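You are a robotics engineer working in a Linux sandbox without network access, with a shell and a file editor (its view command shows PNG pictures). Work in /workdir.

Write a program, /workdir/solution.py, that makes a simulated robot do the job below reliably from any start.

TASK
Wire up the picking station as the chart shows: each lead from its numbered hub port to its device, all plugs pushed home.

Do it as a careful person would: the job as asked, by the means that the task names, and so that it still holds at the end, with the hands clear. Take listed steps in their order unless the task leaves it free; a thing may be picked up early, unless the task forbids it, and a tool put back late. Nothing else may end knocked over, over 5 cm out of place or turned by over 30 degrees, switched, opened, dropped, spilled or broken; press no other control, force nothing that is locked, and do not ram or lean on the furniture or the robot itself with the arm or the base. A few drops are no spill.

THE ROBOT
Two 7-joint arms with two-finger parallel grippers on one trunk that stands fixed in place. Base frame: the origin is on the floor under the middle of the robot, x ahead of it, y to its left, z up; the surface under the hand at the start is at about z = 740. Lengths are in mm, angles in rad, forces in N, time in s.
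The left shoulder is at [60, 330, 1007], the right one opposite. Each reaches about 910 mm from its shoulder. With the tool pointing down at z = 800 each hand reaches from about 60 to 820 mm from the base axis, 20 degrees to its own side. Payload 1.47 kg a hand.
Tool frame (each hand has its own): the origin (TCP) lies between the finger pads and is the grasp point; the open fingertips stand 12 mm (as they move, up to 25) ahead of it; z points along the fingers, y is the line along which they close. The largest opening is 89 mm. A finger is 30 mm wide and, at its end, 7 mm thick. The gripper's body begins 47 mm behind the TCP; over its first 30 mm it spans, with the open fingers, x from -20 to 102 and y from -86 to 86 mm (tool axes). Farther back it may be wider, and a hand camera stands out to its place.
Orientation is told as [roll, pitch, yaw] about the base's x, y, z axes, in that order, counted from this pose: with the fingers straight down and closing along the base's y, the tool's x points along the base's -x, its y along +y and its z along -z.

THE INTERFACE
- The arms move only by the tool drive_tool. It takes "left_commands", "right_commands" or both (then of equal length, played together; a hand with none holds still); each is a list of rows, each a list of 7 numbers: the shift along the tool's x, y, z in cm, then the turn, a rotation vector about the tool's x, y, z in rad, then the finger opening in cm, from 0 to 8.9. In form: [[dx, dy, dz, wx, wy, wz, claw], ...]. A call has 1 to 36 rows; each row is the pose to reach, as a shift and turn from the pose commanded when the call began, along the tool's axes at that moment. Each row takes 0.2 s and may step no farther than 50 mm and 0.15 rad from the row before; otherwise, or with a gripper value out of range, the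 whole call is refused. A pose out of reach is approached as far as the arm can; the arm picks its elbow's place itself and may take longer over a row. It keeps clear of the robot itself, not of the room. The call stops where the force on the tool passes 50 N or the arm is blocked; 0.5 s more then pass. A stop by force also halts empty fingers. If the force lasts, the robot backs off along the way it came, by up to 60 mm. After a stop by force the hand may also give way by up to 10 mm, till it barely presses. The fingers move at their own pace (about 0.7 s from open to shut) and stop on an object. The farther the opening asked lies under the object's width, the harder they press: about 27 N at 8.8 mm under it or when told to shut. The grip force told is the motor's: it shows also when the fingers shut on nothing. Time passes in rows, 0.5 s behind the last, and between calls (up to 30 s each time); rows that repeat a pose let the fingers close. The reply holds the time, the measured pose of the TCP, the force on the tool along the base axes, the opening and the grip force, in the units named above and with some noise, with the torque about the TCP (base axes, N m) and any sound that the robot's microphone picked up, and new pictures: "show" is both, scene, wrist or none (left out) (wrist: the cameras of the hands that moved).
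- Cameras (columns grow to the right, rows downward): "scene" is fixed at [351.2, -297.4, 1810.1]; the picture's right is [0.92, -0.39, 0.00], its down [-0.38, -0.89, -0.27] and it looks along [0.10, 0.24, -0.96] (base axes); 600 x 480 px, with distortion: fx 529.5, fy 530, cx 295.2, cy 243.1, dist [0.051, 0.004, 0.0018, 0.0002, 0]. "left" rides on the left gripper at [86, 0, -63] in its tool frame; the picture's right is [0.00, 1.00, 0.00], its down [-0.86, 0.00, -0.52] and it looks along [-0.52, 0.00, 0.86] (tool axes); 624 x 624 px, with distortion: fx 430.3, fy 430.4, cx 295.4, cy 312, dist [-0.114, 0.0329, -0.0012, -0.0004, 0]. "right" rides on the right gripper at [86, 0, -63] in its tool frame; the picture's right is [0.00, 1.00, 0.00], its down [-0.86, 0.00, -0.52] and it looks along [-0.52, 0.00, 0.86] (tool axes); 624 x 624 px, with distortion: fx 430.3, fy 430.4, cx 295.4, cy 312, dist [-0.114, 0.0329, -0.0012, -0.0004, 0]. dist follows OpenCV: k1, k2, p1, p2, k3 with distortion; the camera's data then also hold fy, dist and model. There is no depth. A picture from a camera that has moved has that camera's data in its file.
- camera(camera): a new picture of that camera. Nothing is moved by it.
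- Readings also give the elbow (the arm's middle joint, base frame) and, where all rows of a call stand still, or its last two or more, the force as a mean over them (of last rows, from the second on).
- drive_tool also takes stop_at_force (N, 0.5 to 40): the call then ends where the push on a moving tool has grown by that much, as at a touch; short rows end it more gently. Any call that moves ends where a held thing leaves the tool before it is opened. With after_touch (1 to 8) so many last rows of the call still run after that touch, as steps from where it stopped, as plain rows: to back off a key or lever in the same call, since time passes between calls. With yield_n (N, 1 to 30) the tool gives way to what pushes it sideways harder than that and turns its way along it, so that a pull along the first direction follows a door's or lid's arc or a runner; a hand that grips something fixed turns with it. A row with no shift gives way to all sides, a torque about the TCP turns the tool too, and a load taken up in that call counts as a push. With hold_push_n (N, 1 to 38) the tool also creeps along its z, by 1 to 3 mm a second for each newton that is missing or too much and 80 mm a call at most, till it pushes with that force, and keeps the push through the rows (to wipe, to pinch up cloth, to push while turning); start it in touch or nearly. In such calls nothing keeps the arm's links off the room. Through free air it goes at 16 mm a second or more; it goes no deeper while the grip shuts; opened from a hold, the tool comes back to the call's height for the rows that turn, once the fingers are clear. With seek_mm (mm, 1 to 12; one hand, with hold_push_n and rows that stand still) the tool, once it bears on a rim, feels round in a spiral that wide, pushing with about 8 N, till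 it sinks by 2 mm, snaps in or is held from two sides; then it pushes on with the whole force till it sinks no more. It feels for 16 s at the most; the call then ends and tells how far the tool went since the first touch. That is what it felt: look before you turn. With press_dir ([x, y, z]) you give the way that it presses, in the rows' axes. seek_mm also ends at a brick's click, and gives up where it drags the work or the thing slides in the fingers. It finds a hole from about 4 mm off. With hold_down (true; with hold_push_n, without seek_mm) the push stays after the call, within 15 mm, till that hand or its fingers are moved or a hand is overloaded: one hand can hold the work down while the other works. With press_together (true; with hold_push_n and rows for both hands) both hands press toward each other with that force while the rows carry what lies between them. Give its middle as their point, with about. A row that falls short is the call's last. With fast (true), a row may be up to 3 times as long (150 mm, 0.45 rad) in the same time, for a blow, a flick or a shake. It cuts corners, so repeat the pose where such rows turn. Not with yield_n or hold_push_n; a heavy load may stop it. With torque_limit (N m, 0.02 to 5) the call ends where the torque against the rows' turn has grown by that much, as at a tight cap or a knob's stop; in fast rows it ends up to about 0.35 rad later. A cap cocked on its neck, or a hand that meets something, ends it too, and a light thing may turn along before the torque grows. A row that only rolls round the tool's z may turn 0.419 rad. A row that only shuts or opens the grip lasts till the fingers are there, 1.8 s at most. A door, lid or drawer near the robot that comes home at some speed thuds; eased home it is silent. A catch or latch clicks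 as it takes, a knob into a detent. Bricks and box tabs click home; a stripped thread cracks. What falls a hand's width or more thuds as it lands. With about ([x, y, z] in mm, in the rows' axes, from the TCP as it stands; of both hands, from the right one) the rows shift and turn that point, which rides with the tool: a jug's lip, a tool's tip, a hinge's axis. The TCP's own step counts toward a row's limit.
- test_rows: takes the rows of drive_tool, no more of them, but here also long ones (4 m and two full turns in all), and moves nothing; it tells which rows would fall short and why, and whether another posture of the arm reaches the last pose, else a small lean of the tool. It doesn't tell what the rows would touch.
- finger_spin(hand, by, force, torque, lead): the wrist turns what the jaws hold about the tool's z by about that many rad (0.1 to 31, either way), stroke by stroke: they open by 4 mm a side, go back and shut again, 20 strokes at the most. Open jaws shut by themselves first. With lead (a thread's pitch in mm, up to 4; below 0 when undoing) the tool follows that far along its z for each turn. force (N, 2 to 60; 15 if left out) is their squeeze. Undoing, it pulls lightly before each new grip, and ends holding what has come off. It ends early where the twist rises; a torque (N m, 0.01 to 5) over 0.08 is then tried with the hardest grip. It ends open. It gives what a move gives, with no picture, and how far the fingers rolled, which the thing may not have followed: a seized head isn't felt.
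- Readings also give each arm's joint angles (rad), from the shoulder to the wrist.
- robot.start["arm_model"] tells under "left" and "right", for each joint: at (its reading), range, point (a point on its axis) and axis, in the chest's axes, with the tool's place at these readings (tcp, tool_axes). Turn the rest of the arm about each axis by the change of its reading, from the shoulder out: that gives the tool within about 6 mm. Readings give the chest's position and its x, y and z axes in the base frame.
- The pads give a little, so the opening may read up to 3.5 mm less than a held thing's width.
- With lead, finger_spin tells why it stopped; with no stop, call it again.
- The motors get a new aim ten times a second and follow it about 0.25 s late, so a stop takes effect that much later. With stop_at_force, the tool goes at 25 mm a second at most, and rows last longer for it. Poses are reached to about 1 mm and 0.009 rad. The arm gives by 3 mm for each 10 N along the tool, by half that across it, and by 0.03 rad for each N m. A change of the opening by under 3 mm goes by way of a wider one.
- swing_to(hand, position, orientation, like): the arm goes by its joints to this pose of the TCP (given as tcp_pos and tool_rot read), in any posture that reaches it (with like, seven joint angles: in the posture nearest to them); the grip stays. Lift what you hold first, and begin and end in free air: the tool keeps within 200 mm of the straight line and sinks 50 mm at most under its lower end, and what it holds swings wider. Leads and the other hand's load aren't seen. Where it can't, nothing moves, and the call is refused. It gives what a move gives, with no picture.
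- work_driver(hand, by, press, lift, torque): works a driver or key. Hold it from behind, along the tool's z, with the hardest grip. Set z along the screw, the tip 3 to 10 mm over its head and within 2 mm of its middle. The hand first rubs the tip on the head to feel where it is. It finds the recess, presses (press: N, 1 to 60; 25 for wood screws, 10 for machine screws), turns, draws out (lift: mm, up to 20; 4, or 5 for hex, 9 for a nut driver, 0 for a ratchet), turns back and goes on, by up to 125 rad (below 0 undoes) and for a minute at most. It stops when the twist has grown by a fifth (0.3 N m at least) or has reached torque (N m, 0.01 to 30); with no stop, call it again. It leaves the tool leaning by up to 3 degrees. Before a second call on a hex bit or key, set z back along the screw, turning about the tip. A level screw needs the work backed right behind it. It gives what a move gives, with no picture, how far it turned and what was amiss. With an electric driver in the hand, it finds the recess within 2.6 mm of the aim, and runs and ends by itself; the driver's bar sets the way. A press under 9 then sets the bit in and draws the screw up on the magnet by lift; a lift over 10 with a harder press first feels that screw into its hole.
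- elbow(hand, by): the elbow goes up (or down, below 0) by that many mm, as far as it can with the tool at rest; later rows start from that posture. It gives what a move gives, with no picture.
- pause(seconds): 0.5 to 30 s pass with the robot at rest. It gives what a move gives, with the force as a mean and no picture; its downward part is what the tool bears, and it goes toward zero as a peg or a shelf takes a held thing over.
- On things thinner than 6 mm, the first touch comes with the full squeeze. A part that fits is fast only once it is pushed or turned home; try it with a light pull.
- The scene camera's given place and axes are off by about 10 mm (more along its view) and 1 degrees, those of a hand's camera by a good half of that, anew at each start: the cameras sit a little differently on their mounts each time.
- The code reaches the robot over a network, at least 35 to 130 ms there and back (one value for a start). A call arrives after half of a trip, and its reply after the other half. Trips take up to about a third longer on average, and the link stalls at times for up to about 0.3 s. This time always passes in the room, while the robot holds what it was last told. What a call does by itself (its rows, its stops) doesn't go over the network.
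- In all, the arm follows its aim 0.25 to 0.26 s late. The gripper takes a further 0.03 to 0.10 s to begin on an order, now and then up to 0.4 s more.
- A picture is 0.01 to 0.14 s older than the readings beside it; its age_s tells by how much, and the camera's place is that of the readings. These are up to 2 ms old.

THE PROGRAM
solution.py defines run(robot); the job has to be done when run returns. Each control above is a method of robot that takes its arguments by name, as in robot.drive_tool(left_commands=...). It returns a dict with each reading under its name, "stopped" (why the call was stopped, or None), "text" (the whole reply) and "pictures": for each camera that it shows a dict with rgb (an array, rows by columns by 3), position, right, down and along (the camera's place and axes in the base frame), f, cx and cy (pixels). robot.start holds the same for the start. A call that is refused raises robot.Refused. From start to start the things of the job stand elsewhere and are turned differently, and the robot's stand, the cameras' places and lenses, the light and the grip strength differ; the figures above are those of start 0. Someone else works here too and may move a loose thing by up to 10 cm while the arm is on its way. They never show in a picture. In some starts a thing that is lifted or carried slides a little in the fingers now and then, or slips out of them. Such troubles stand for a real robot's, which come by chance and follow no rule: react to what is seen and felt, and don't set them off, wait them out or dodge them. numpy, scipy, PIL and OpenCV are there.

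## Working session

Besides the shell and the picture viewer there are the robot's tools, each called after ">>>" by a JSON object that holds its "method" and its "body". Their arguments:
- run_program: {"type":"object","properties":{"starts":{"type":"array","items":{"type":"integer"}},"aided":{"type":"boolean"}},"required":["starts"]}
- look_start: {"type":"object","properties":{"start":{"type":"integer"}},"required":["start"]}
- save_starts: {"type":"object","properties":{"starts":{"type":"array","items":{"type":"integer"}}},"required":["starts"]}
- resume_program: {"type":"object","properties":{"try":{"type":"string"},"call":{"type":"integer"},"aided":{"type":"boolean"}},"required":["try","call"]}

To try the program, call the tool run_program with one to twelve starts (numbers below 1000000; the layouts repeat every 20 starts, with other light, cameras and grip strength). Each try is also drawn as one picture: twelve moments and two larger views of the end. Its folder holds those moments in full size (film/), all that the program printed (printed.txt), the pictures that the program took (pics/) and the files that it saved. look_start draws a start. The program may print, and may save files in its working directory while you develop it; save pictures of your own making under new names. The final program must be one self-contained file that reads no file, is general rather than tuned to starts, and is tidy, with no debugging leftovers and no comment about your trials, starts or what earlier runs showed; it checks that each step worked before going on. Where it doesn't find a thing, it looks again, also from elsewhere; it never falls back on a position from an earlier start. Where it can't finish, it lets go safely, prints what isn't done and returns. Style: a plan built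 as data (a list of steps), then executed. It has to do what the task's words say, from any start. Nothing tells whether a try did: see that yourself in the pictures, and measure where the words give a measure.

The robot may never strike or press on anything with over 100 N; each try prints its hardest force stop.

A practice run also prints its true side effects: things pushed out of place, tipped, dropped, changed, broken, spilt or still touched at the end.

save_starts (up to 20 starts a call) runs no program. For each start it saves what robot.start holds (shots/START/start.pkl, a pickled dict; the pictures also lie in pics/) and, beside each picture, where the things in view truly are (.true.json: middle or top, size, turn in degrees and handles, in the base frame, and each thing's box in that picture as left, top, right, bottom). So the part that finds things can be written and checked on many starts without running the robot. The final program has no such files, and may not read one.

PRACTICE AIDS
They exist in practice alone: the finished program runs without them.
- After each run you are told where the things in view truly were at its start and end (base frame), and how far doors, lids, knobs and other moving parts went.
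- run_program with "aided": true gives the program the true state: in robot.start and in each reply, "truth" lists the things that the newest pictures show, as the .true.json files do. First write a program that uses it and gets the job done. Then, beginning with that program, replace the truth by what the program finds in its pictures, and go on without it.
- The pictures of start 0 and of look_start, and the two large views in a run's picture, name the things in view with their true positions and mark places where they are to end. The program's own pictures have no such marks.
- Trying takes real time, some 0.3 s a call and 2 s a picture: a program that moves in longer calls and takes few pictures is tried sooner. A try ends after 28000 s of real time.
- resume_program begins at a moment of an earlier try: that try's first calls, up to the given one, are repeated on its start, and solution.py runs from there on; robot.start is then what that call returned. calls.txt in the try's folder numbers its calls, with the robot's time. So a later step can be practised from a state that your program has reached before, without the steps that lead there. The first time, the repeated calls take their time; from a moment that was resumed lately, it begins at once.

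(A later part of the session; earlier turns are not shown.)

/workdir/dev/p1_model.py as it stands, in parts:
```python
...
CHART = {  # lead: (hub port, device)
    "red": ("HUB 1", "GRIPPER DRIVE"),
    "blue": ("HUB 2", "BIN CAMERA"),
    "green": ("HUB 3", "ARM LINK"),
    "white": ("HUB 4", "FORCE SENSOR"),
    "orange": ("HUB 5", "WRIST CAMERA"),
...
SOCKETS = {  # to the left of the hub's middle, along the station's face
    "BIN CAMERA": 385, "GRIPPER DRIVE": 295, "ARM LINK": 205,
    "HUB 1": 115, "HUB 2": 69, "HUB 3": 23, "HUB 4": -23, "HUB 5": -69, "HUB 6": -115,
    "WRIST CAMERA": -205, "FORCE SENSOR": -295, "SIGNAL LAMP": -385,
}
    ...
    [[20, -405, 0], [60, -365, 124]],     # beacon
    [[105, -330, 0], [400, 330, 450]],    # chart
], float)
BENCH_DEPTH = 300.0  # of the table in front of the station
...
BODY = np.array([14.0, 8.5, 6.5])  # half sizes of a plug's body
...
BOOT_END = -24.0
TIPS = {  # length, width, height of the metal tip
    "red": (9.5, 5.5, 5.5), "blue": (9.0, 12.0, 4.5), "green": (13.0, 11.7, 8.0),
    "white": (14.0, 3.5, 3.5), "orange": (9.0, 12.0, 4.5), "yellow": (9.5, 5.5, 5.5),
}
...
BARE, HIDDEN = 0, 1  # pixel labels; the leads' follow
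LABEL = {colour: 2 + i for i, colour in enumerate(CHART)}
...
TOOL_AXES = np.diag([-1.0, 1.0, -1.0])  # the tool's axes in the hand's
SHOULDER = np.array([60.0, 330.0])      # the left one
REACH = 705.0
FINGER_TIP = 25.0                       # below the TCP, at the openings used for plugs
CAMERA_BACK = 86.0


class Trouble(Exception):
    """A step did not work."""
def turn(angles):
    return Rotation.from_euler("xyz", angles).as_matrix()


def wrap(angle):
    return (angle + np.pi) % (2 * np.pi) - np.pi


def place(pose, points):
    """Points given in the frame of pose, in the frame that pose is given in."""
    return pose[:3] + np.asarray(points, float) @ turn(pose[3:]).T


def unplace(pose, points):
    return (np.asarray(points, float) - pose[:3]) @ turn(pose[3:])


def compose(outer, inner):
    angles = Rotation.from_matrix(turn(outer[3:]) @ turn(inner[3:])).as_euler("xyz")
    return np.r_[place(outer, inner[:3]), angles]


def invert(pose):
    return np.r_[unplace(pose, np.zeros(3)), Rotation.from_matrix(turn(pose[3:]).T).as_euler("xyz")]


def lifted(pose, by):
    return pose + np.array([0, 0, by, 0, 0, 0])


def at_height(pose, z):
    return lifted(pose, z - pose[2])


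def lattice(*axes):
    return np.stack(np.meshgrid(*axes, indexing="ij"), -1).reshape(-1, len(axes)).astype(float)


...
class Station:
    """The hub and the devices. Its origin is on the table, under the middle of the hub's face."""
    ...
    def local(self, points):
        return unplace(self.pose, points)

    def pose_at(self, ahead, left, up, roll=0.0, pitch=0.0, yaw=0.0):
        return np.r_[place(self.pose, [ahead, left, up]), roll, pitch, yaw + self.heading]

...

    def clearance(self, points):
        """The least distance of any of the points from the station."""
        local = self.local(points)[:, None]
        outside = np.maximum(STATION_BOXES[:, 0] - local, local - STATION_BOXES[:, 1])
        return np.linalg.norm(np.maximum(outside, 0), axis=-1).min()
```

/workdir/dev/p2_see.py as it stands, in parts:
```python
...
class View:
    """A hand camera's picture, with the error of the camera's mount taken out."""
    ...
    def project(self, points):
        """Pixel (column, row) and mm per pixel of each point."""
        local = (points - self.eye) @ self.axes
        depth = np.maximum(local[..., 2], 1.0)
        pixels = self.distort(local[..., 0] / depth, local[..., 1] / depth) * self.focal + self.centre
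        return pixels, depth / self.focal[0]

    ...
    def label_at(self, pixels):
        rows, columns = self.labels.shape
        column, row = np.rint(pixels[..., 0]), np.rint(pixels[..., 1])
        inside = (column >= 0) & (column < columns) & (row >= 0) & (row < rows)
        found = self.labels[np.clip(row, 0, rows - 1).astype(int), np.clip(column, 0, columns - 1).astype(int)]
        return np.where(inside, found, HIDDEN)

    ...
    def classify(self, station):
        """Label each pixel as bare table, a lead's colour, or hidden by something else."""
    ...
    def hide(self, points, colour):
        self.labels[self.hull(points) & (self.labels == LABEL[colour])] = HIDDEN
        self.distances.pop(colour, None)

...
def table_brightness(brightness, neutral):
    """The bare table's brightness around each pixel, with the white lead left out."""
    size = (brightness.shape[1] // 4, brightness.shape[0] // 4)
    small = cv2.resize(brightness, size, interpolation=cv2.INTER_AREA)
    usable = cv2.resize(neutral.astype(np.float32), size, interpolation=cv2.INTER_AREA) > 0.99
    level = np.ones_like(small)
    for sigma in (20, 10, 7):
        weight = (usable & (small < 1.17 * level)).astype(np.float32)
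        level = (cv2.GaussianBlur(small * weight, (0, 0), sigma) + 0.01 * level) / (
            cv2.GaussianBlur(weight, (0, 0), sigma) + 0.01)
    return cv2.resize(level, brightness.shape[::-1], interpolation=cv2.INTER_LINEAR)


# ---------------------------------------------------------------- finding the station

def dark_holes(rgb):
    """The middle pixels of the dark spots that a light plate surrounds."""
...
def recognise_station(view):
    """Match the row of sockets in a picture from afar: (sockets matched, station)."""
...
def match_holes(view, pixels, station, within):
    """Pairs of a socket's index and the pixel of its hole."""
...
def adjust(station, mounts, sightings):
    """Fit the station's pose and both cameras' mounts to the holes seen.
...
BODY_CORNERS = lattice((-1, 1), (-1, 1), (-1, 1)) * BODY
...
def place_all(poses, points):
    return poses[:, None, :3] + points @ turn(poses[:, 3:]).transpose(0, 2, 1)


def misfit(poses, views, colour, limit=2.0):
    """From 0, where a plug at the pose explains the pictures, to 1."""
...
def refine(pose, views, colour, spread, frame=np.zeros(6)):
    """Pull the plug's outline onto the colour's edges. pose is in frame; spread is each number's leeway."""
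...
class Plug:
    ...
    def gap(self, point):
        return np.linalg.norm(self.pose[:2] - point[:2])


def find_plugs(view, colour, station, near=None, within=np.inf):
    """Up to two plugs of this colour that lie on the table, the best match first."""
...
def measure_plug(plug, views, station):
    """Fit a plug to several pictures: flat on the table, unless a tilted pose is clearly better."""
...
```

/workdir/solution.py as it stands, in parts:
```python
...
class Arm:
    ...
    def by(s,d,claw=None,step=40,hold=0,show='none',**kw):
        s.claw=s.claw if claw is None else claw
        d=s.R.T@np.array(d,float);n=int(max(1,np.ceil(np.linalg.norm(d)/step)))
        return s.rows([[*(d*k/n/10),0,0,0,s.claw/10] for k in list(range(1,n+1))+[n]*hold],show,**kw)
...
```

```bash
cd /workdir/dev; python3 - <<'E'
import re
s=open('p1_model.py').read()
s=s.replace("[[105, -330, 0], [400, 330, 450]],    # chart","[[135, -330, 0], [400, 330, 450]],    # chart")
s=s.replace('''FINGER_TIP = 25.0                       # below the TCP, at the openings used for plugs
CAMERA_BACK = 86.0
''','''WRIST_MIDDLE, WRIST_PLAY = 2.75, 2.85   # the left hand's yaw, counted from the arm's bearing
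FINGER_TIP = 25.0                       # below the TCP, at the openings used for plugs
FINGER_HALF = 15.0
WIDE_OPEN = 88.0
TRAVEL_HEIGHT = 135.0                   # of the TCP over the table
''')
s=s.replace('''    def clearance(self, points):''','''    def in_front(self, points):
        return -self.local(points)[..., 0]

    def clearance(self, points):''')
open('p1_model.py','w').write(s)
s=open('p2_see.py').read()
s=s.replace('''            cv2.GaussianBlur(weight, (0, 0), sigma) + 0.01)
''','''            cv2.GaussianBlur(weight, (0, 0), sigma) + 0.01)
    window = np.ones((23, 23), np.uint8)
    darkest = cv2.erode(np.where(usable, small, 9).astype(np.float32), window)
    level = np.maximum(level, cv2.dilate(np.where(darkest < 9, darkest, 0).astype(np.float32), window))
''')
open('p2_see.py','w').write(s)
E
cat > p3_hand.py <<'E'
# ---------------------------------------------------------------- moving a hand

class Hand:
    """One arm with its gripper and camera. Its yaw counts on past half a turn."""

    def __init__(self, robot, side):
        self.robot, self.side = robot, side
        self.sign = 1 if side == "left" else -1
        self.shoulder = SHOULDER * [1, self.sign]
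        self.mount = np.zeros(6)
        self.pose = np.zeros(6)
        self.opening = WIDE_OPEN
        self.read(robot.start)

    def read(self, reply):
        roll, pitch, yaw = reply[f"{self.side}_tool_rot"]
        self.pose = np.r_[reply[f"{self.side}_tcp_pos"], roll, pitch, self.pose[5] + wrap(yaw - self.pose[5])]
        self.width = reply[f"{self.side}_width"]
        self.force = np.array(reply.get(f"{self.side}_mean force", reply[f"{self.side}_force"]))
        return reply

    def stretch(self, pose):
        return np.linalg.norm(pose[:2] - self.shoulder)

    def middle_yaw(self, pose):
        x, y = pose[:2] - self.shoulder
        return np.arctan2(y, x) + self.sign * WRIST_MIDDLE

    def reaches(self, pose):
        return self.stretch(pose) < REACH and abs(wrap(pose[5] - self.middle_yaw(pose))) < WRIST_PLAY

    def wound(self, pose):
        """The same pose, with the yaw that the wrist can get to."""
        middle = self.middle_yaw(pose)
        return np.r_[pose[:5], middle + wrap(pose[5] - middle)]

    def drive(self, poses, show="none", **options):
        axes = turn(self.pose[3:]) @ TOOL_AXES
        rows = [[*((pose[:3] - self.pose[:3]) @ axes / 10).tolist(),
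                 *Rotation.from_matrix(axes.T @ turn(pose[3:]) @ TOOL_AXES).as_rotvec().tolist(),
                 self.opening / 10] for pose in poses]
        return self.read(self.robot.drive_tool(**{f"{self.side}_commands": rows}, show=show, **options))

    def move(self, *targets, step=40.0, hold=0, show="none", **options):
        """Go through the targets in straight lines. Returns the last reply; a stop ends the move."""
        poses = [self.pose]
        for target in map(self.wound, targets):
            change = target - poses[-1]
            count = int(max(np.linalg.norm(change[:3]) / step, np.linalg.norm(change[3:]) / 0.13)) + 1
            poses += list(np.linspace(poses[-1], target, count + 1)[1:])
        poses = poses[1:] + poses[-1:] * hold
        while True:
            count = next((i for i, pose in enumerate(poses) if i == 36 or abs(pose[5] - self.pose[5]) > 2.8), len(poses))
            reply = self.drive(poses[:count], show if count == len(poses) else "none", **options)
            if count == len(poses) or reply["stopped"] or not self.is_at(poses[count - 1]):
                return reply
            poses = poses[count - 1:][1:]

    def is_at(self, pose, within=4.0):
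        error = pose - self.pose
        return np.linalg.norm(error[:3]) < within and np.abs(wrap(error[3:])).max() < 0.02 + 0.008 * within

    def go(self, *targets, **options):
        """Like move, but the hand has to arrive."""
        reply = self.move(*targets, **options)
        if not self.is_at(targets[-1]):
            raise Trouble(f"the {self.side} hand did not get to {np.round(targets[-1], 2)}: {reply['stopped']}")
        return reply

    def settle(self, pose):
        for _ in range(3):
            if not self.is_at(pose, 0.6):
                self.go(pose, hold=1)

    def grip(self, opening):
        self.opening = opening
        return self.drive([self.pose] * 2)

    def route(self, target, station):
        """The corners of a way to the target that stays above the station."""
        level = station.table + TRAVEL_HEIGHT
        rise = [at_height(self.pose, level)] if self.pose[2] < level - 30 else []
        arrive = [at_height(target, level)] if target[2] < level - 30 else []
        return [*rise, *arrive, target]

    def look(self, *targets):
        """Take a picture from the last target, or from as near to it as the arm gets."""
        reply = self.move(*targets, hold=1, show="wrist")
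        if reply["stopped"]:
            raise Trouble(f"the {self.side} hand met something: {reply['stopped']}")
        if self.side not in reply.get("pictures", {}):
            reply = self.robot.camera(camera=self.side)
        return View(reply["pictures"][self.side], self.mount)


# ---------------------------------------------------------------- choosing a grip

def gripper_shell(opening):
    """Points on the outside of the fingers, the gripper's body and the camera, in the hand's frame."""
    z = np.arange(-FINGER_TIP, 76, 5)
    half_x = np.interp(z, [35, 47], [FINGER_HALF + 0.5, 22])
    half_y = np.interp(z, [-25, -10, 10, 20, 50], [*(opening / 2 + np.array([7, 13, 17, 34])), 67])
    sides = [np.c_[a * half_x, b * half_y, z] for a in (-1, 1) for b in (-1, 0, 1)]
    x = np.arange(-124.0, -20, 6)
    underside = np.interp(x, [-124, -106, -70, -20], [70, 42, 63, 85])
    return np.concatenate(sides + [np.c_[x, np.full(len(x), y), underside] for y in (-25, 0, 25)])


def plug_points(colour):
    length, width, height = TIPS[colour]
    return np.r_[lattice(np.linspace(-1, 1, 12), np.linspace(-1, 1, 8), (0, 1)) * BODY,
                 lattice(np.arange(0, length + 1, 2) + BODY[0], (-width / 2, 0, width / 2), [height / 2]),
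                 lattice(np.arange(BOOT_END, -BODY[0], 2), (-3, 0, 3), [3])]


def clutter_around(plug, views, others, station):
    """Points near the plug that other plugs and cables take up, and the weight of each."""
    grid = lattice(np.arange(-45, 36, 2.5), np.arange(-44, 45, 2), (4, 11, 15, 20, 26, 33, 41, 50))
    points = place(np.r_[plug.pose[:2], station.table, 0, 0, plug.pose[5]], grid)
    labels = np.array([view.label_at(view.project(points)[0]) for view in views])
    colour = labels.max(0)
    taken = (colour > HIDDEN) & (labels > BARE).all(0) & ((labels == colour).sum(0) >= 2)
    taken &= (labels == colour).sum(0) + (labels == LABEL[plug.colour]).sum(0) + (labels == HIDDEN).sum(0) >= len(views)
    own = unplace(plug.pose, points)
    taken &= (np.abs(own[:, 1]) > BODY[1] + 2.5) | (own[:, 0] > BODY[0] + 2) & (colour != LABEL["white"])
    solid = [place(other.pose, plug_points(other.colour)) for other in others]
    weights = np.where(grid[taken, 2] < 5, 0.02, 0.25)
    return np.concatenate([points[taken], *solid]), np.r_[weights, np.full(sum(map(len, solid)), 5.0)]


@dataclass
class Grip:
    hand: Hand
    pose: np.ndarray
    opening: float
    cost: float
    plugs_in: bool  # whether the plug can go into its socket held like this


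def held_pose(hand_pose, plug_pose):
    """Where the plug sits in the hand once the fingers have shut on it."""
    held = compose(invert(hand_pose), np.r_[plug_pose[:3], 0, plug_pose[4:]])
    return np.array([held[0], 0, held[2], 0, held[4], np.pi * round(held[5] / np.pi)])


def before_socket(seat, colour, gap=5.0):
    return compose(seat, np.array([-TIPS[colour][0] - gap, 0, 0, 0, 0, 0]))


def can_plug_in(hand, held, seat, colour, station):
    way = np.linspace(before_socket(seat, colour), seat, 3)
    poses = [compose(pose, invert(held)) for pose in way]
    shell = gripper_shell(27)
    return all(hand.reaches(pose) and station.clearance(place(pose, shell)) > 2 for pose in poses)


def grips_for(plug, hands, seat, clutter, station):
    """The ways to take the plug from above, the best first."""
    points, weights = clutter
    upright = np.r_[plug.pose[:3], 0, plug.pose[4:]]
    grips = []
    for hand, facing, lean, opening, floor in itertools.product(
            hands, (np.pi, 0), (0, 0.17, 0.32, -0.17), (27, 22), (2.5, 5.0)):
        pose = compose(upright, np.array([-5.5, 0, -3, 0, 0, facing]))
        pose[4] = np.clip(pose[4], -0.5, 0.5) + lean
        pose[2] = max(pose[2], station.table + floor + FINGER_HALF * abs(np.sin(pose[4])))
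        depth = BODY[2] - unplace(upright, pose[:3])[2]
        pose[:3] = place(pose, [0, 0, FINGER_TIP])
        if depth < 5 or not hand.reaches(pose) or station.clearance(place(pose, gripper_shell(opening))) < 4:
            continue
        x, y, z = unplace(pose, points).T
        outer = opening / 2 + np.interp(z, [-25, -10, 10, 20], [9, 15, 19, 36])
        swept = (np.abs(x) < FINGER_HALF + 2) & (np.abs(y) < outer)
        low = points[:, 2] < station.table + 5
        crowding = weights[swept & np.where(low, floor < 4, z > -FINGER_TIP - 1)].sum()
        cost = (crowding + 2 * abs(lean) + 0.5 * (facing == 0) + 0.3 * (opening < 25) + 0.15 * (floor > 4)
                + max(hand.stretch(pose), hand.stretch(seat)) / 100 * 0.3)
        plugs_in = can_plug_in(hand, held_pose(pose, plug.pose), seat, plug.colour, station)
        grips.append(Grip(hand, pose, opening, cost, plugs_in))
        grips[-1].crowding = crowding
    return sorted(grips, key=lambda grip: grip.cost)


def presses_for(plug, hands, clutter, station):
    """Poses in which the shut fingertips rest on top of the plug, the best first."""
    points, weights = clutter
    top = place(plug.pose, BODY_CORNERS)[:, 2].max()
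    body = place(plug.pose, lattice(np.linspace(-1, 1, 9), np.linspace(-1, 1, 5), [1]) * BODY)
    shell = gripper_shell(0)
    presses = []
    yaws = np.r_[plug.pose[5], station.heading][:, None] + np.arange(4) * np.pi / 2
    for hand, yaw, x, y in itertools.product(hands, yaws.ravel(), (0, -4, -8, -12, 4, 8), (0, -4, 4)):
        pose = np.r_[plug.pose[:2], top + FINGER_TIP, 0, 0, yaw]
        pose[:3] = place(pose, [x, y, 0])
        if not hand.reaches(pose) or station.clearance(place(pose, shell)) < 4:
            continue
        covered = (np.abs(unplace(pose, body)[:, :2]) < [FINGER_HALF, 7]).all(1).mean()
        near = np.abs(unplace(pose, points)[:, :2])
        crowding = weights[(near < [FINGER_HALF + 2, 10]).all(1) & (points[:, 2] > top - 3)].sum()
        cost = (crowding - 3 * covered + 0.05 * np.hypot(x, y) + hand.stretch(pose) / 300
                + 0.2 * abs(wrap(yaw - hand.middle_yaw(pose))))
        presses.append(Grip(hand, pose, 0, cost, False))
    return sorted(presses, key=lambda press: press.cost)


def free_spot(plug, view, station, goal, farthest, headings):
    """The pose, not too far off, at which the plug would lie most in the open and near the goal."""
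    shifts = lattice(*[np.arange(-farthest, farthest + 1, 10)] * 2, headings)
    lengths = np.linalg.norm(shifts[:, :2], axis=1)
    shifts = shifts[(lengths <= farthest) & (lengths >= 30)]
    poses = np.zeros((len(shifts), 6))
    poses[:, :2], poses[:, 2], poses[:, 5] = plug.pose[:2] + shifts[:, :2], station.table + BODY[2], shifts[:, 2]
    footprint = place_all(poses, lattice(np.arange(-26, 27, 4), np.arange(-28, 29, 4), [-3]))
    labels = view.label_at(view.project(footprint)[0])
    vacated = (np.abs(unplace(plug.pose, footprint)[..., :2] - [-12, 0]) < [42, 13]).all(-1)
    taken = np.where(labels == HIDDEN, 0.15, labels > HIDDEN) * ~vacated
    ahead = station.in_front(poses[:, :3])
    cost = (20 * taken.mean(1) + np.maximum(95 - ahead, 0) / 15 + np.maximum(ahead - BENCH_DEPTH + 70, 0) / 10
            + np.linalg.norm(poses[:, :2] - goal[:2], axis=1) / 150
            + np.linalg.norm(shifts[:, :2], axis=1) / 200)
    return poses[cost.argmin()]


E
cat > p4_job.py <<'E'
# ---------------------------------------------------------------- the steps

CALIBRATION_POSES = (  # of the left hand: in front of the face, to the left, up, roll, pitch, yaw
    (130, 70, 100, 0, -0.45, 0.1), (90, 110, 125, -0.35, -0.1, 0.3), (75, 90, 130, 0.4, 0.05, 0.2),
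    (90, 150, 115, 0, -0.25, 0.8), (125, 300, 100, 0, -0.4, 0.3),
)
CLOSE_LOOKS = (  # of the hand, from the plug: away from the camera, sideways, up
    (-10, 55, 115), (55, 0, 115), (-10, -55, 115),
)
CROWDED = 1.5
ATTEMPTS = 9


class Job:
    def __init__(self, robot):
        self.robot = robot
        self.hands = [Hand(robot, "left"), Hand(robot, "right")]
        self.station = None
        self.seated = {}     # socket: colour
        self.last_left = {}  # colour: how far to the left its loose plugs were last seen

    # ------------------------------------------------------------ getting about

    def rest(self, hand):
        pose = np.array([300, 430 * hand.sign, 1040, 0, 0, 1.2 * hand.sign])
        if not hand.is_at(pose, 30):
            hand.move(*hand.route(pose, self.station))

    def use(self, hand):
        """Get the other arm out of this one's way."""
        for other in self.hands:
            if other is not hand:
                self.rest(other)
        return hand

    def nearest_hand(self, pose):
        return min(self.hands, key=lambda hand: hand.stretch(pose))

    def see(self, hand, pose):
        """A labelled picture from this pose, without the plugs that are home."""
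        view = hand.look(*hand.route(pose, self.station)).classify(self.station)
        for socket, colour in self.seated.items():
            corners = lattice((BOOT_END - 2, BODY[0]), (-11.5, 11.5), (-9.5, 9.5))
            view.hide(place(self.station.seat(socket), corners), colour)
        return view

    # ------------------------------------------------------------ the station

    def find_station(self):
        views = (View(self.robot.start["pictures"][hand.side]) for hand in self.hands)
        further = (hand.look(np.array([x, y * hand.sign, z, 0, pitch, 0.2 * hand.sign]))
                   for x, y, z, pitch in ((300, 140, 980, -0.5), (260, 200, 940, -0.6), (380, 260, 1000, -0.3))
                   for hand in self.hands)
        for view in itertools.chain(views, further):
            matched, self.station = recognise_station(view)
            print("station", matched)  # DEV
            if matched > 5.5:
                return
        raise Trouble("the row of sockets was not found")

    def calibrate(self):
        """Measure the station and both cameras' mounts from close pictures of the sockets."""
        shots = []
        for hand in self.hands:
            self.use(hand)
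            mirror = np.array([-1, hand.sign, 1, hand.sign, 1, hand.sign])
            for pose in CALIBRATION_POSES:
                picture = hand.look(self.station.pose_at(*(mirror * pose))).picture
                shots.append((hand.side, picture, dark_holes(picture["rgb"])))
        mounts = {hand.side: hand.mount for hand in self.hands}
        for within in (20, 8, 2.5):
            sightings = [(side, picture, match_holes(View(picture, mounts[side]), holes, self.station, within))
                         for side, picture, holes in shots]
            sightings = [sighting for sighting in sightings if sighting[2]]
            counts = [sum(len(pairs) for side, _, pairs in sightings if side == hand.side) for hand in self.hands]
            if min(counts) < 10:
                raise Trouble("too few sockets were seen from close by")
            self.station, mounts, error = adjust(self.station, mounts, sightings)
            print("calibration", counts, self.station.pose, error, *mounts.values())  # DEV
        if error > 1:
            raise Trouble("the sockets do not lie as expected")
        for hand in self.hands:
            hand.mount = mounts[hand.side]

    # ------------------------------------------------------------ loose plugs

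    def overview(self, left, ahead=70, up=260):
        """Look out over the table from above the sockets."""
        pose = self.station.pose_at(-ahead, left, up, yaw=np.pi)
        hand = self.use(self.nearest_hand(pose))
        hand.opening = WIDE_OPEN
        return self.see(hand, pose)

    def sightings(self, colour):
        """Yield (plugs, view) for each overview that shows loose plugs of this colour."""
        port, device = (SOCKETS[socket] for socket in CHART[colour])
        first = self.last_left.get(colour, (port + device) / 2)
        lefts = [first, *sorted((-400, -200, 0, 200, 400), key=lambda left: abs(left - first))]
        for left, ahead, up in [(left, 70, 260) for left in lefts] + [(left, 170, 200) for left in lefts]:
            view = self.overview(left, ahead, up)
            plugs = find_plugs(view, colour, self.station)
            self.report("overview", plugs, view)  # DEV
            if plugs:
                yield plugs, view

    def examine(self, plug):
        """Measure a plug from close by. Returns it with the clutter around it, or None if it is not there."""
        hand = self.use(self.nearest_hand(plug.pose))
        hand.opening = 27
        yaw = hand.middle_yaw(plug.pose)
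        yaw += np.clip(wrap(plug.pose[5] + np.pi - yaw), -2.2, 2.2)
        views = []
        for offset in CLOSE_LOOKS:
            pose = compose(np.r_[plug.pose[:2], self.station.table, 0, 0, yaw], np.r_[offset, 0, 0, 0])
            pose[:3] -= self.station.inward * max(20 - self.station.in_front(pose[:3]), 0)
            while self.station.clearance(place(pose, gripper_shell(hand.opening))) < 12 and pose[2] < 1000:
                pose = lifted(pose, 10)
            views.append(self.see(hand, pose))
        found = [measure_plug(guess, views, self.station) for view in views
                 for guess in find_plugs(view, plug.colour, self.station, plug.pose, 45)]
        found = [fit for fit in found if fit.misfit < 0.42]
        self.report("close", found, views[-1])  # DEV
        if not found:
            return None
        plug = min(found, key=lambda fit: fit.misfit + max(fit.gap(plug.pose) - 10, 0) / 100)
        others = [Plug(colour, self.station.seat(socket), 0) for socket, colour in self.seated.items()]
        for colour in CHART:
            for guess in find_plugs(views[1], colour, self.station, plug.pose, 65):
                other = measure_plug(guess, views, self.station)
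                if other.misfit < 0.35 and other.gap(plug.pose) > 12:
                    others.append(other)
        self.report("others", [o for o in others if o.misfit], None)  # DEV
        return plug, clutter_around(plug, views, others, self.station)

    def locate(self, colour):
        """Find a loose plug of this colour: the plug, the clutter around it and an overview."""
        for plugs, view in self.sightings(colour):
            best = plugs[0].misfit
            for plug in sorted(plugs, key=lambda plug: (plug.misfit > best + 0.15, self.station.in_front(plug.pose[:3]))):
                found = self.examine(plug)
                if found:
                    self.last_left[colour] = self.station.local(found[0].pose[:3])[1]
                    return (*found, view)
        raise Trouble(f"no loose {colour} plug was found")

    def pick(self, plug, grip):
        """Take the plug and lift it. Returns its pose in the hand."""
        hand = self.use(grip.hand)
        hand.opening = grip.opening
        above = lifted(grip.pose, 22)
        hand.go(*hand.route(above, self.station), hold=1)
        hand.settle(above)
        hand.go(grip.pose, step=5, hold=1, stop_at_force=6)
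        hand.settle(grip.pose)
        hand.grip(0)
        print("  gripped", hand.pose - hand.wound(grip.pose), hand.width, hand.force)  # DEV
        fitting = (2 * BODY[1],) + ((2 * BODY[2],) if TIPS[plug.colour][1] == TIPS[plug.colour][2] else ())
        if min(abs(hand.width - width) for width in fitting) > 1.5:
            hand.grip(grip.opening)
            raise Trouble(f"the fingers shut to {hand.width:.0f} mm, not on the plug's sides")
        return held_pose(hand.pose, plug.pose)

    def carry(self, hand, held, plug_pose):
        """Bring the held plug to this pose, without tugging at its cable."""
        width = hand.width
        target = compose(plug_pose, invert(held))
        level = max(self.station.table + 115, target[2])
        hand.go(at_height(hand.pose, level), at_height(target, level), target, step=15, hold=1, stop_at_force=6)
        if hand.width < width - 2:
            raise Trouble("the plug slipped out of the fingers")

    def put_down(self, hand, held, plug_pose):
        self.carry(hand, held, lifted(plug_pose, 15))
        hand.move(compose(plug_pose, invert(held)), step=3, stop_at_force=3)
        hand.grip(27)

    def slide(self, plug, press, spot):
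        """Draw the plug over the table with the shut fingertips on top of it."""
        hand = self.use(press.hand)
        hand.opening = 0
        above = lifted(press.pose, 12)
        hand.go(*hand.route(above, self.station), hold=1)
        hand.move(lifted(press.pose, -3), step=1.5, hold=1, stop_at_force=2.5)
        print("  touch", hand.pose - hand.wound(press.pose), hand.force)  # DEV
        target = hand.pose + np.r_[spot[:2] - plug.pose[:2], 0, 0, 0, 0]
        reply = hand.move(target, step=5, hold_push_n=2.5, show="wrist")
        print("  slid", hand.pose - hand.wound(target), hand.force, reply["stopped"])  # DEV

    def withdraw(self):
        """Let go of whatever a hand holds near the table, and lift the hands clear."""
        for hand in self.hands:
            if hand.opening == 0 and hand.width > 3:
                hand.move(at_height(hand.pose, self.station.table + FINGER_TIP + 6), step=5, stop_at_force=3)
                hand.grip(27)
            if hand.pose[2] < self.station.table + TRAVEL_HEIGHT - 5:
                hand.move(at_height(hand.pose, self.station.table + TRAVEL_HEIGHT), step=20)

    # ------------------------------------------------------------ sockets

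    def check_hold(self, hand, held, colour):
        """Look at the plug between the fingers. Returns its pose in the hand."""
        view = View(self.robot.camera(camera=hand.side)["pictures"][hand.side], hand.mount).classify(self.station)
        fitted = refine(held, [view], colour, (3, 0.3, 3, 0, 0.1, 0.02), hand.pose)
        print("  in hand", held, fitted - held, misfit(compose(hand.pose, held), [view], colour), misfit(compose(hand.pose, fitted), [view], colour), hand.pose.tolist())  # DEV
        return held

    def push_home(self, hand, held, colour, seat):
        """Push the held plug into the socket. Returns whether it went home."""
        home = compose(seat, invert(held))
        beyond = home + np.r_[7 * self.station.inward, 0, 0, 0]
        reply = hand.move(beyond, step=1.5, hold=2, stop_at_force=15)
        short = (home - hand.pose)[:3] @ self.station.inward
        print("  pushed", hand.pose - hand.wound(home), hand.force, reply.get("heard"), bool(reply["stopped"]))  # DEV
        if "snap" not in reply.get("heard", "") and reply["stopped"]:
            direction = self.station.inward @ turn(hand.pose[3:]) @ TOOL_AXES
            reply = hand.drive([hand.pose] * 3, hold_push_n=16, seek_mm=4, press_dir=direction.tolist())
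            short = (home - hand.pose)[:3] @ self.station.inward
            print("  sought", hand.pose - hand.wound(home), hand.force, reply.get("heard"), reply["stopped"])  # DEV
        return "snap" in reply.get("heard", "") and short < 5

    def plug_in(self, hand, held, plug, socket):
        seat = self.station.seat(socket)
        ready = before_socket(seat, plug.colour)
        self.carry(hand, held, lifted(ready, 45))
        held = self.check_hold(hand, held, plug.colour)
        target = compose(ready, invert(held))
        hand.go(target, step=10, hold=1, stop_at_force=6)
        hand.settle(target)
        if not self.push_home(hand, held, plug.colour, seat):
            hand.move(target, step=5)
            self.put_down(hand, held, plug.pose)
            raise Trouble(f"the plug did not go into {socket}")
        self.seated[socket] = plug.colour
        hand.grip(27)

    def connect(self, colour, socket):
        """Put a loose plug of this colour into the socket, first moving it into the open if need be."""
        seat = self.station.seat(socket)
        moves = 0
        for _ in range(ATTEMPTS):
            try:
                plug, clutter, view = self.locate(colour)
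                grips = grips_for(plug, self.hands, seat, clutter, self.station)
                for g in grips[:2] + [g for g in grips if g.plugs_in][:1]: print("  grip", g.hand.side, g.pose, g.opening, round(g.cost, 2), round(g.crowding, 2), g.plugs_in)  # DEV
                grips = [grip for grip in grips if grip.crowding < CROWDED * (1 + moves)]
                direct = [grip for grip in grips if grip.plugs_in]
                if direct:
                    self.plug_in(direct[0].hand, self.pick(plug, direct[0]), plug, socket)
                    return
                moves += 1
                if grips:
                    headings = self.station.heading + np.array([-1.0, 0, 1.0])
                    spot = free_spot(plug, view, self.station, seat, 100, headings)
                    self.put_down(grips[0].hand, self.pick(plug, grips[0]), spot)
                else:
                    presses = presses_for(plug, self.hands, clutter, self.station)
                    if not presses:
                        raise Trouble("no hand gets at the plug")
                    spot = free_spot(plug, view, self.station, plug.pose, 90, [plug.pose[5]])
                    print("  slide", presses[0].pose, presses[0].cost, self.station.local(spot[:3]))  # DEV
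                    self.slide(plug, presses[0], spot)
            except Trouble as trouble:
                print(f"{colour} to {socket}: {trouble}")
            finally:
                self.withdraw()

    def park(self):
        for hand in self.hands:
            self.rest(hand)

    def report(self, what, plugs, view):  # DEV
        print(f"  {what} #{CALLS[0]}", " ".join(f"{p.colour[:2]}{self.station.local(p.pose[:3]).round(1).tolist()}r{p.pose[3]:.2f}p{p.pose[4]:.2f}h{np.degrees(wrap(p.pose[5])):.0f}m{p.misfit:.2f}" for p in plugs))  # DEV


def make_plan():
    """The steps, as (name, arguments). The leads that lie next to the station come first."""
    plan = [("find_station", ()), ("calibrate", ())]
    for colour in ("red", "yellow", "orange", "white", "green", "blue"):
        port, device = CHART[colour]
        plan += [("connect", (colour, device)), ("connect", (colour, port))]
    return plan + [("park", ())]


def run(robot):
    robot = Recorder(robot)  # DEV
    job = Job(robot)
    plan = make_plan()
    plan = dev_plan(job, plan)  # DEV
    try:
        for name, arguments in plan:
            dev_step(job, name, arguments)  # DEV
            getattr(job, name)(*arguments)
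    except Trouble as trouble:
        print(f"Stopped: {trouble}")
    for colour, sockets in CHART.items():
        for socket in sockets:
            if socket not in job.seated:
                print(f"Not done: the {colour} lead is not plugged into {socket}")
E
cat > p5_dev.py <<'E'


# ---- development only
import time as _time, json as _json
np.set_printoptions(precision=2, suppress=True, linewidth=220)
CALLS = [0]
class Recorder:
    def __init__(self, robot):
        self.r = robot; self.start = robot.start; self.Refused = robot.Refused; self.t = robot.start["time_s"]; self.f = open("trace.txt", "w")
    def __getattr__(self, name):
        def call(**kw):
            rep = getattr(self.r, name)(**kw); CALLS[0] += 1; self.t = rep.get("time_s", self.t)
            odd = [l for l in rep["text"].split("\n") if "reach" in l or "left the" in l or "slip" in l or "blocked" in l or "passes" in l or "over 50" in l]
            if odd: print("   !", CALLS[0], odd)
            if rep.get("heard"): print("   heard", CALLS[0], rep["heard"])
            side = "left" if "left_commands" in kw or kw.get("hand") == "left" or kw.get("camera") == "left" else "right"
            self.f.write(_json.dumps(dict(n=CALLS[0], name=name, side=side, rows=len(kw.get(side + "_commands", [])), opt={k: v for k, v in kw.items() if "commands" not in k},
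                t=self.t, stopped=rep.get("stopped"), **{k[len(side) + 1:]: v for k, v in rep.items() if k.startswith(side + "_")}), default=lambda a: np.asarray(a).tolist()) + "\n"); self.f.flush()
            return rep
        return call
def dev_step(job, name, arguments):
    print(f"== {name} {arguments} call {CALLS[0]} t {job.robot.t}")
    if job.station is not None:
        with open("states.txt", "a") as f:
            f.write(_json.dumps(dict(call=CALLS[0], step=[name, list(arguments)], station=[*job.station.pose[:3], job.station.heading], seated=job.seated, last_left=job.last_left,
                hands=[dict(mount=h.mount.tolist(), yaw=h.pose[5], opening=h.opening) for h in job.hands])) + "\n")
def dev_plan(job, plan):
    if RESUME:
        job.station = Station(*RESUME["station"]); job.seated = RESUME["seated"]; job.last_left = RESUME["last_left"]; CALLS[0] = RESUME["call"]
        for h, s in zip(job.hands, RESUME["hands"]):
            h.mount = np.array(s["mount"]); h.pose[5] = s["yaw"] + wrap(h.pose[5] - s["yaw"]); h.opening = s["opening"]
        plan = plan[[[n, list(a)] for n, a in plan].index(RESUME["step"]):]
    return plan[:STEPS] if STEPS else plan
E
cat > build.py <<'E'
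"""build.py final | dev [steps [run call]]"""
import sys,json,glob
src=''.join(open(f'/workdir/dev/{p}').read() for p in ('p1_model.py','p2_see.py','p3_hand.py','p4_job.py'))
if sys.argv[1]=='final':
    out='\n'.join(l for l in src.split('\n') if not l.endswith('# DEV'))
    while '\n\n\n\n' in out: out=out.replace('\n\n\n\n','\n\n\n')
else:
    steps=int(sys.argv[2]) if len(sys.argv)>2 else 0
    res=None
    if len(sys.argv)>3:
        d=glob.glob(f'/workdir/runs/{sys.argv[3]}*')[0]
        res=[s for s in map(json.loads,open(d+'/states.txt')) if s['call']==int(sys.argv[4])][-1]
        print(d,res['step'])
    out=src+open('/workdir/dev/p5_dev.py').read()+f'STEPS = {steps}\nRESUME = {res!r}\n'
    open('/workdir/dev/s.py','w').write(out)
open('/workdir/solution.py','w').write(out)
E
python3 build.py dev 4; python3 -m pyflakes s.py 2>/dev/null; python3 t1.py | grep -o "wh\[[^ ]* [^ ]*" | tr '\n' ' '
```

```text
wh[-307, 27]h-92m0.37 wh[-292, 59]h105m0.38 wh[-271, -245]h98m0.24 wh[-305, -251]h-90m0.30 wh[-278, -188]h103m0.14 wh[-234, -178]h101m0.23 wh[-291, 184]h-89m0.34 wh[-301, 71]h93m0.36 wh[-251, -256]h99m0.18 wh[-206, -250]h95m0.25 wh[-255, -131]h101m0.16 wh[-211, -120]h100m0.21 wh[-190, -237]h103m0.20 wh[-235, -246]h107m0.26 wh[-255, -208]h105m0.11 wh[-212, -196]h105m0.20 wh[-102, 521]h-89m0.29 wh[-95, 498]h-76m0.33 wh[-183, -51]h102m0.22 wh[-226, -162]h94m0.15 wh[-182, -160]h92m0.16 wh[-242, -200]h103m0.16 wh[-199, -190]h102m0.19 wh[-230, -174]h78m0.25 wh[-187, -182]h75m0.28 wh[-230, -251]h88m0.22 wh[-185, -252]h84m0.27 wh[-293, -57]h91m0.27 wh[-292, 227]h-69m0.39 wh[-261, -133]h60m0.10 wh[-222, -156]h59m0.14 wh[-249, -198]h72m0.11 wh[-206, -211]h70m0.17 wh[-230, -208]h65m0.13 wh[-190, -227]h64m0.18 wh[-247, -218]h92m0.17 wh[-290, -42]h89m0.29 wh[-284, 73]h-118m0.31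 wh[-226, -134]h104m0.15 wh[-181, -123]h101m0.23 wh[-250, -141]h78m0.24 wh[-207, -149]h76m0.32 wh[-258, -254]h78m0.18 wh[-215, -263]h78m0.29 wh[-208, -314]h110m0.14 wh[-167, -299]h108m0.21 wh[-231, -202]h93m0.13 wh[-186, -199]h92m0.21 
```

>>> {"method": "run_program", "body": {"starts": [0]}}

```text
start 0: the program ran to its end; ended at 456 s after 167 calls; force stops 0; side effects: none; picture: runs/006_start0/film.png
truly, at the start (base frame, mm): blue lead middle [386.0, 320.0, 742.0]; blue plug middle [417.0, 203.0, 746.0], turned -154.0 degrees; blue plug middle [457.0, 222.0, 746.0], turned -154.0 degrees; red lead middle [604.0, 245.0, 742.0]; red plug middle [571.0, 129.0, 746.0], turned 175.0 degrees; red plug middle [614.0, 125.0, 746.0], turned 175.0 degrees; green lead middle [483.0, 78.0, 742.0]; green plug middle [397.0, -10.0, 746.0], turned 146.0 degrees; green plug middle [434.0, -34.0, 746.0], turned 146.0 degrees; orange lead middle [530.0, -129.0, 742.0]; orange plug middle [508.0, -29.0, 746.0], turned 7.0 degrees; orange plug middle [552.0, -24.0, 746.0], turned 7.0 degrees; white lead middle [416.0, -407.0, 742.0]; white plug middle [377.0, -290.0, 746.0], turned 8.0 degrees; white plug middle [421.0, -284.0, 746.0], turned 8.0 degrees; yellow lead middle [584.0, -311.0, 742.0]
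truly, at the end (base frame, mm): blue lead middle [386.0, 320.0, 742.0]; blue plug middle [417.0, 203.0, 746.0], turned -154.0 degrees; blue plug middle [457.0, 222.0, 746.0], turned -154.0 degrees; red lead middle [588.0, 165.0, 742.0]; red plug middle [534.0, 77.0, 746.0], turned 170.0 degrees; red plug middle [544.0, 41.0, 746.0], turned 154.0 degrees; green lead middle [483.0, 78.0, 742.0]; green plug middle [397.0, -10.0, 746.0], turned 146.0 degrees; green plug middle [434.0, -34.0, 746.0], turned 146.0 degrees; orange lead middle [530.0, -129.0, 742.0]; orange plug middle [508.0, -29.0, 746.0], turned 7.0 degrees; orange plug middle [552.0, -24.0, 746.0], turned 7.0 degrees; white lead middle [416.0, -407.0, 742.0]; white plug middle [377.0, -290.0, 746.0], turned 8.0 degrees; white plug middle [421.0, -284.0, 746.0], turned 8.0 degrees; yellow lead middle [584.0, -311.0, 742.0]
[ 0.7  -0.1   0.3   0.01  0.01 -0.01] [0.9 0.  2.7] None
  overview #149 re[-105.4, 91.9, 6.5]r0.00p0.00h-116m0.16 re[-110.7, 125.4, 6.5]r0.00p0.00h-102m0.18
  close #152 re[-110.9, 126.7, 6.5]r0.00p0.00h-99m0.13 re[-105.4, 92.8, 6.5]r0.00p0.00h-115m0.11 re[-110.9, 126.7, 6.5]r0.00p0.00h-99m0.13 re[-105.4, 92.8, 6.5]r0.00p0.00h-115m0.11 re[-105.4, 92.8, 6.5]r0.00p0.00h-115m0.11 re[-110.9, 126.7, 6.5]r0.00p0.00h-99m0.13
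  others #152 re[-110.9, 126.7, 6.5]r0.00p0.00h-99m0.13
  grip left [538.86  41.03 769.74   0.     0.32  -2.  ] 22 181.3 177.97 False
  grip right [538.86  41.03 769.74   0.     0.32  -2.  ] 22 181.49 177.97 False
  grip left [542.17  48.17 768.8    0.     0.     1.14] 22 331.84 329.5 True
  slide [543.49  41.5  776.8    0.     0.     4.28] 0.45053656286230326 [-125.43   62.79    6.5 ]
  touch [-0.39  0.5   0.5   0.   -0.   -0.  ] [-0.5 -0.6  0.7]
  slid [ 0.7 -0.4  0.9  0.   0.  -0. ] [ 0.9 -0.1  4.9] None
  overview #159 re[-109.5, 86.8, 6.5]r0.00p0.00h-117m0.17 re[-110.3, 125.4, 6.5]r0.00p0.00h-102m0.18
  close #162 re[-110.0, 87.7, 6.5]r0.00p0.00h-115m0.12 re[-110.8, 126.5, 6.5]r0.00p0.00h-99m0.17 re[-110.0, 87.7, 6.5]r0.00p0.00h-115m0.12 re[-110.8, 126.5, 6.5]r0.00p0.00h-99m0.17 re[-110.0, 87.7, 6.5]r0.00p0.00h-115m0.12 re[-110.8, 126.5, 6.5]r0.00p0.00h-99m0.17
  others #162 re[-110.8, 126.5, 6.5]r0.00p0.00h-99m0.17 or[-93.3, 26.7, 6.5]r0.00p0.00h96m0.19
  grip left [534.27  35.92 769.74   0.     0.32  -2.01] 22 53.37 50.04 False
  grip right [534.27  35.92 769.74   0.     0.32  -2.01] 22 53.56 50.04 False
  grip left [537.6   43.05 767.3    0.     0.     1.13] 22 172.98 170.79 True
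  slide [535.27  38.06 776.8    0.     0.     4.28] 0.2205727040584473 [-79.99  87.64   6.5 ]
  touch [-0.07  1.24  0.5   0.    0.    0.  ] [-0.6 -0.5  0.7]
  slid [-0.5  -0.4  -1.2  -0.   -0.   -0.01] [-0.3 -0.1  0.2] None
Not done: the red lead is not plugged into HUB 1
Not done: the red lead is not plugged into GRIPPER DRIVE
Not done: the blue lead is not plugged into HUB 2
Not done: the blue lead is not plugged into BIN CAMERA
Not done: the green lead is not plugged into HUB 3
Not done: the green lead is not plugged into ARM LINK
Not done: the white lead is not plugged into HUB 4
Not done: the white lead is not plugged into FORCE SENSOR
Not done: the orange lead is not plugged into HUB 5
Not done: the orange lead is not plugged into WRIST CAMERA
Not done: the yellow lead is not plugged into HUB 6
Not done: the yellow lead is not plugged into SIGNAL LAMP
```

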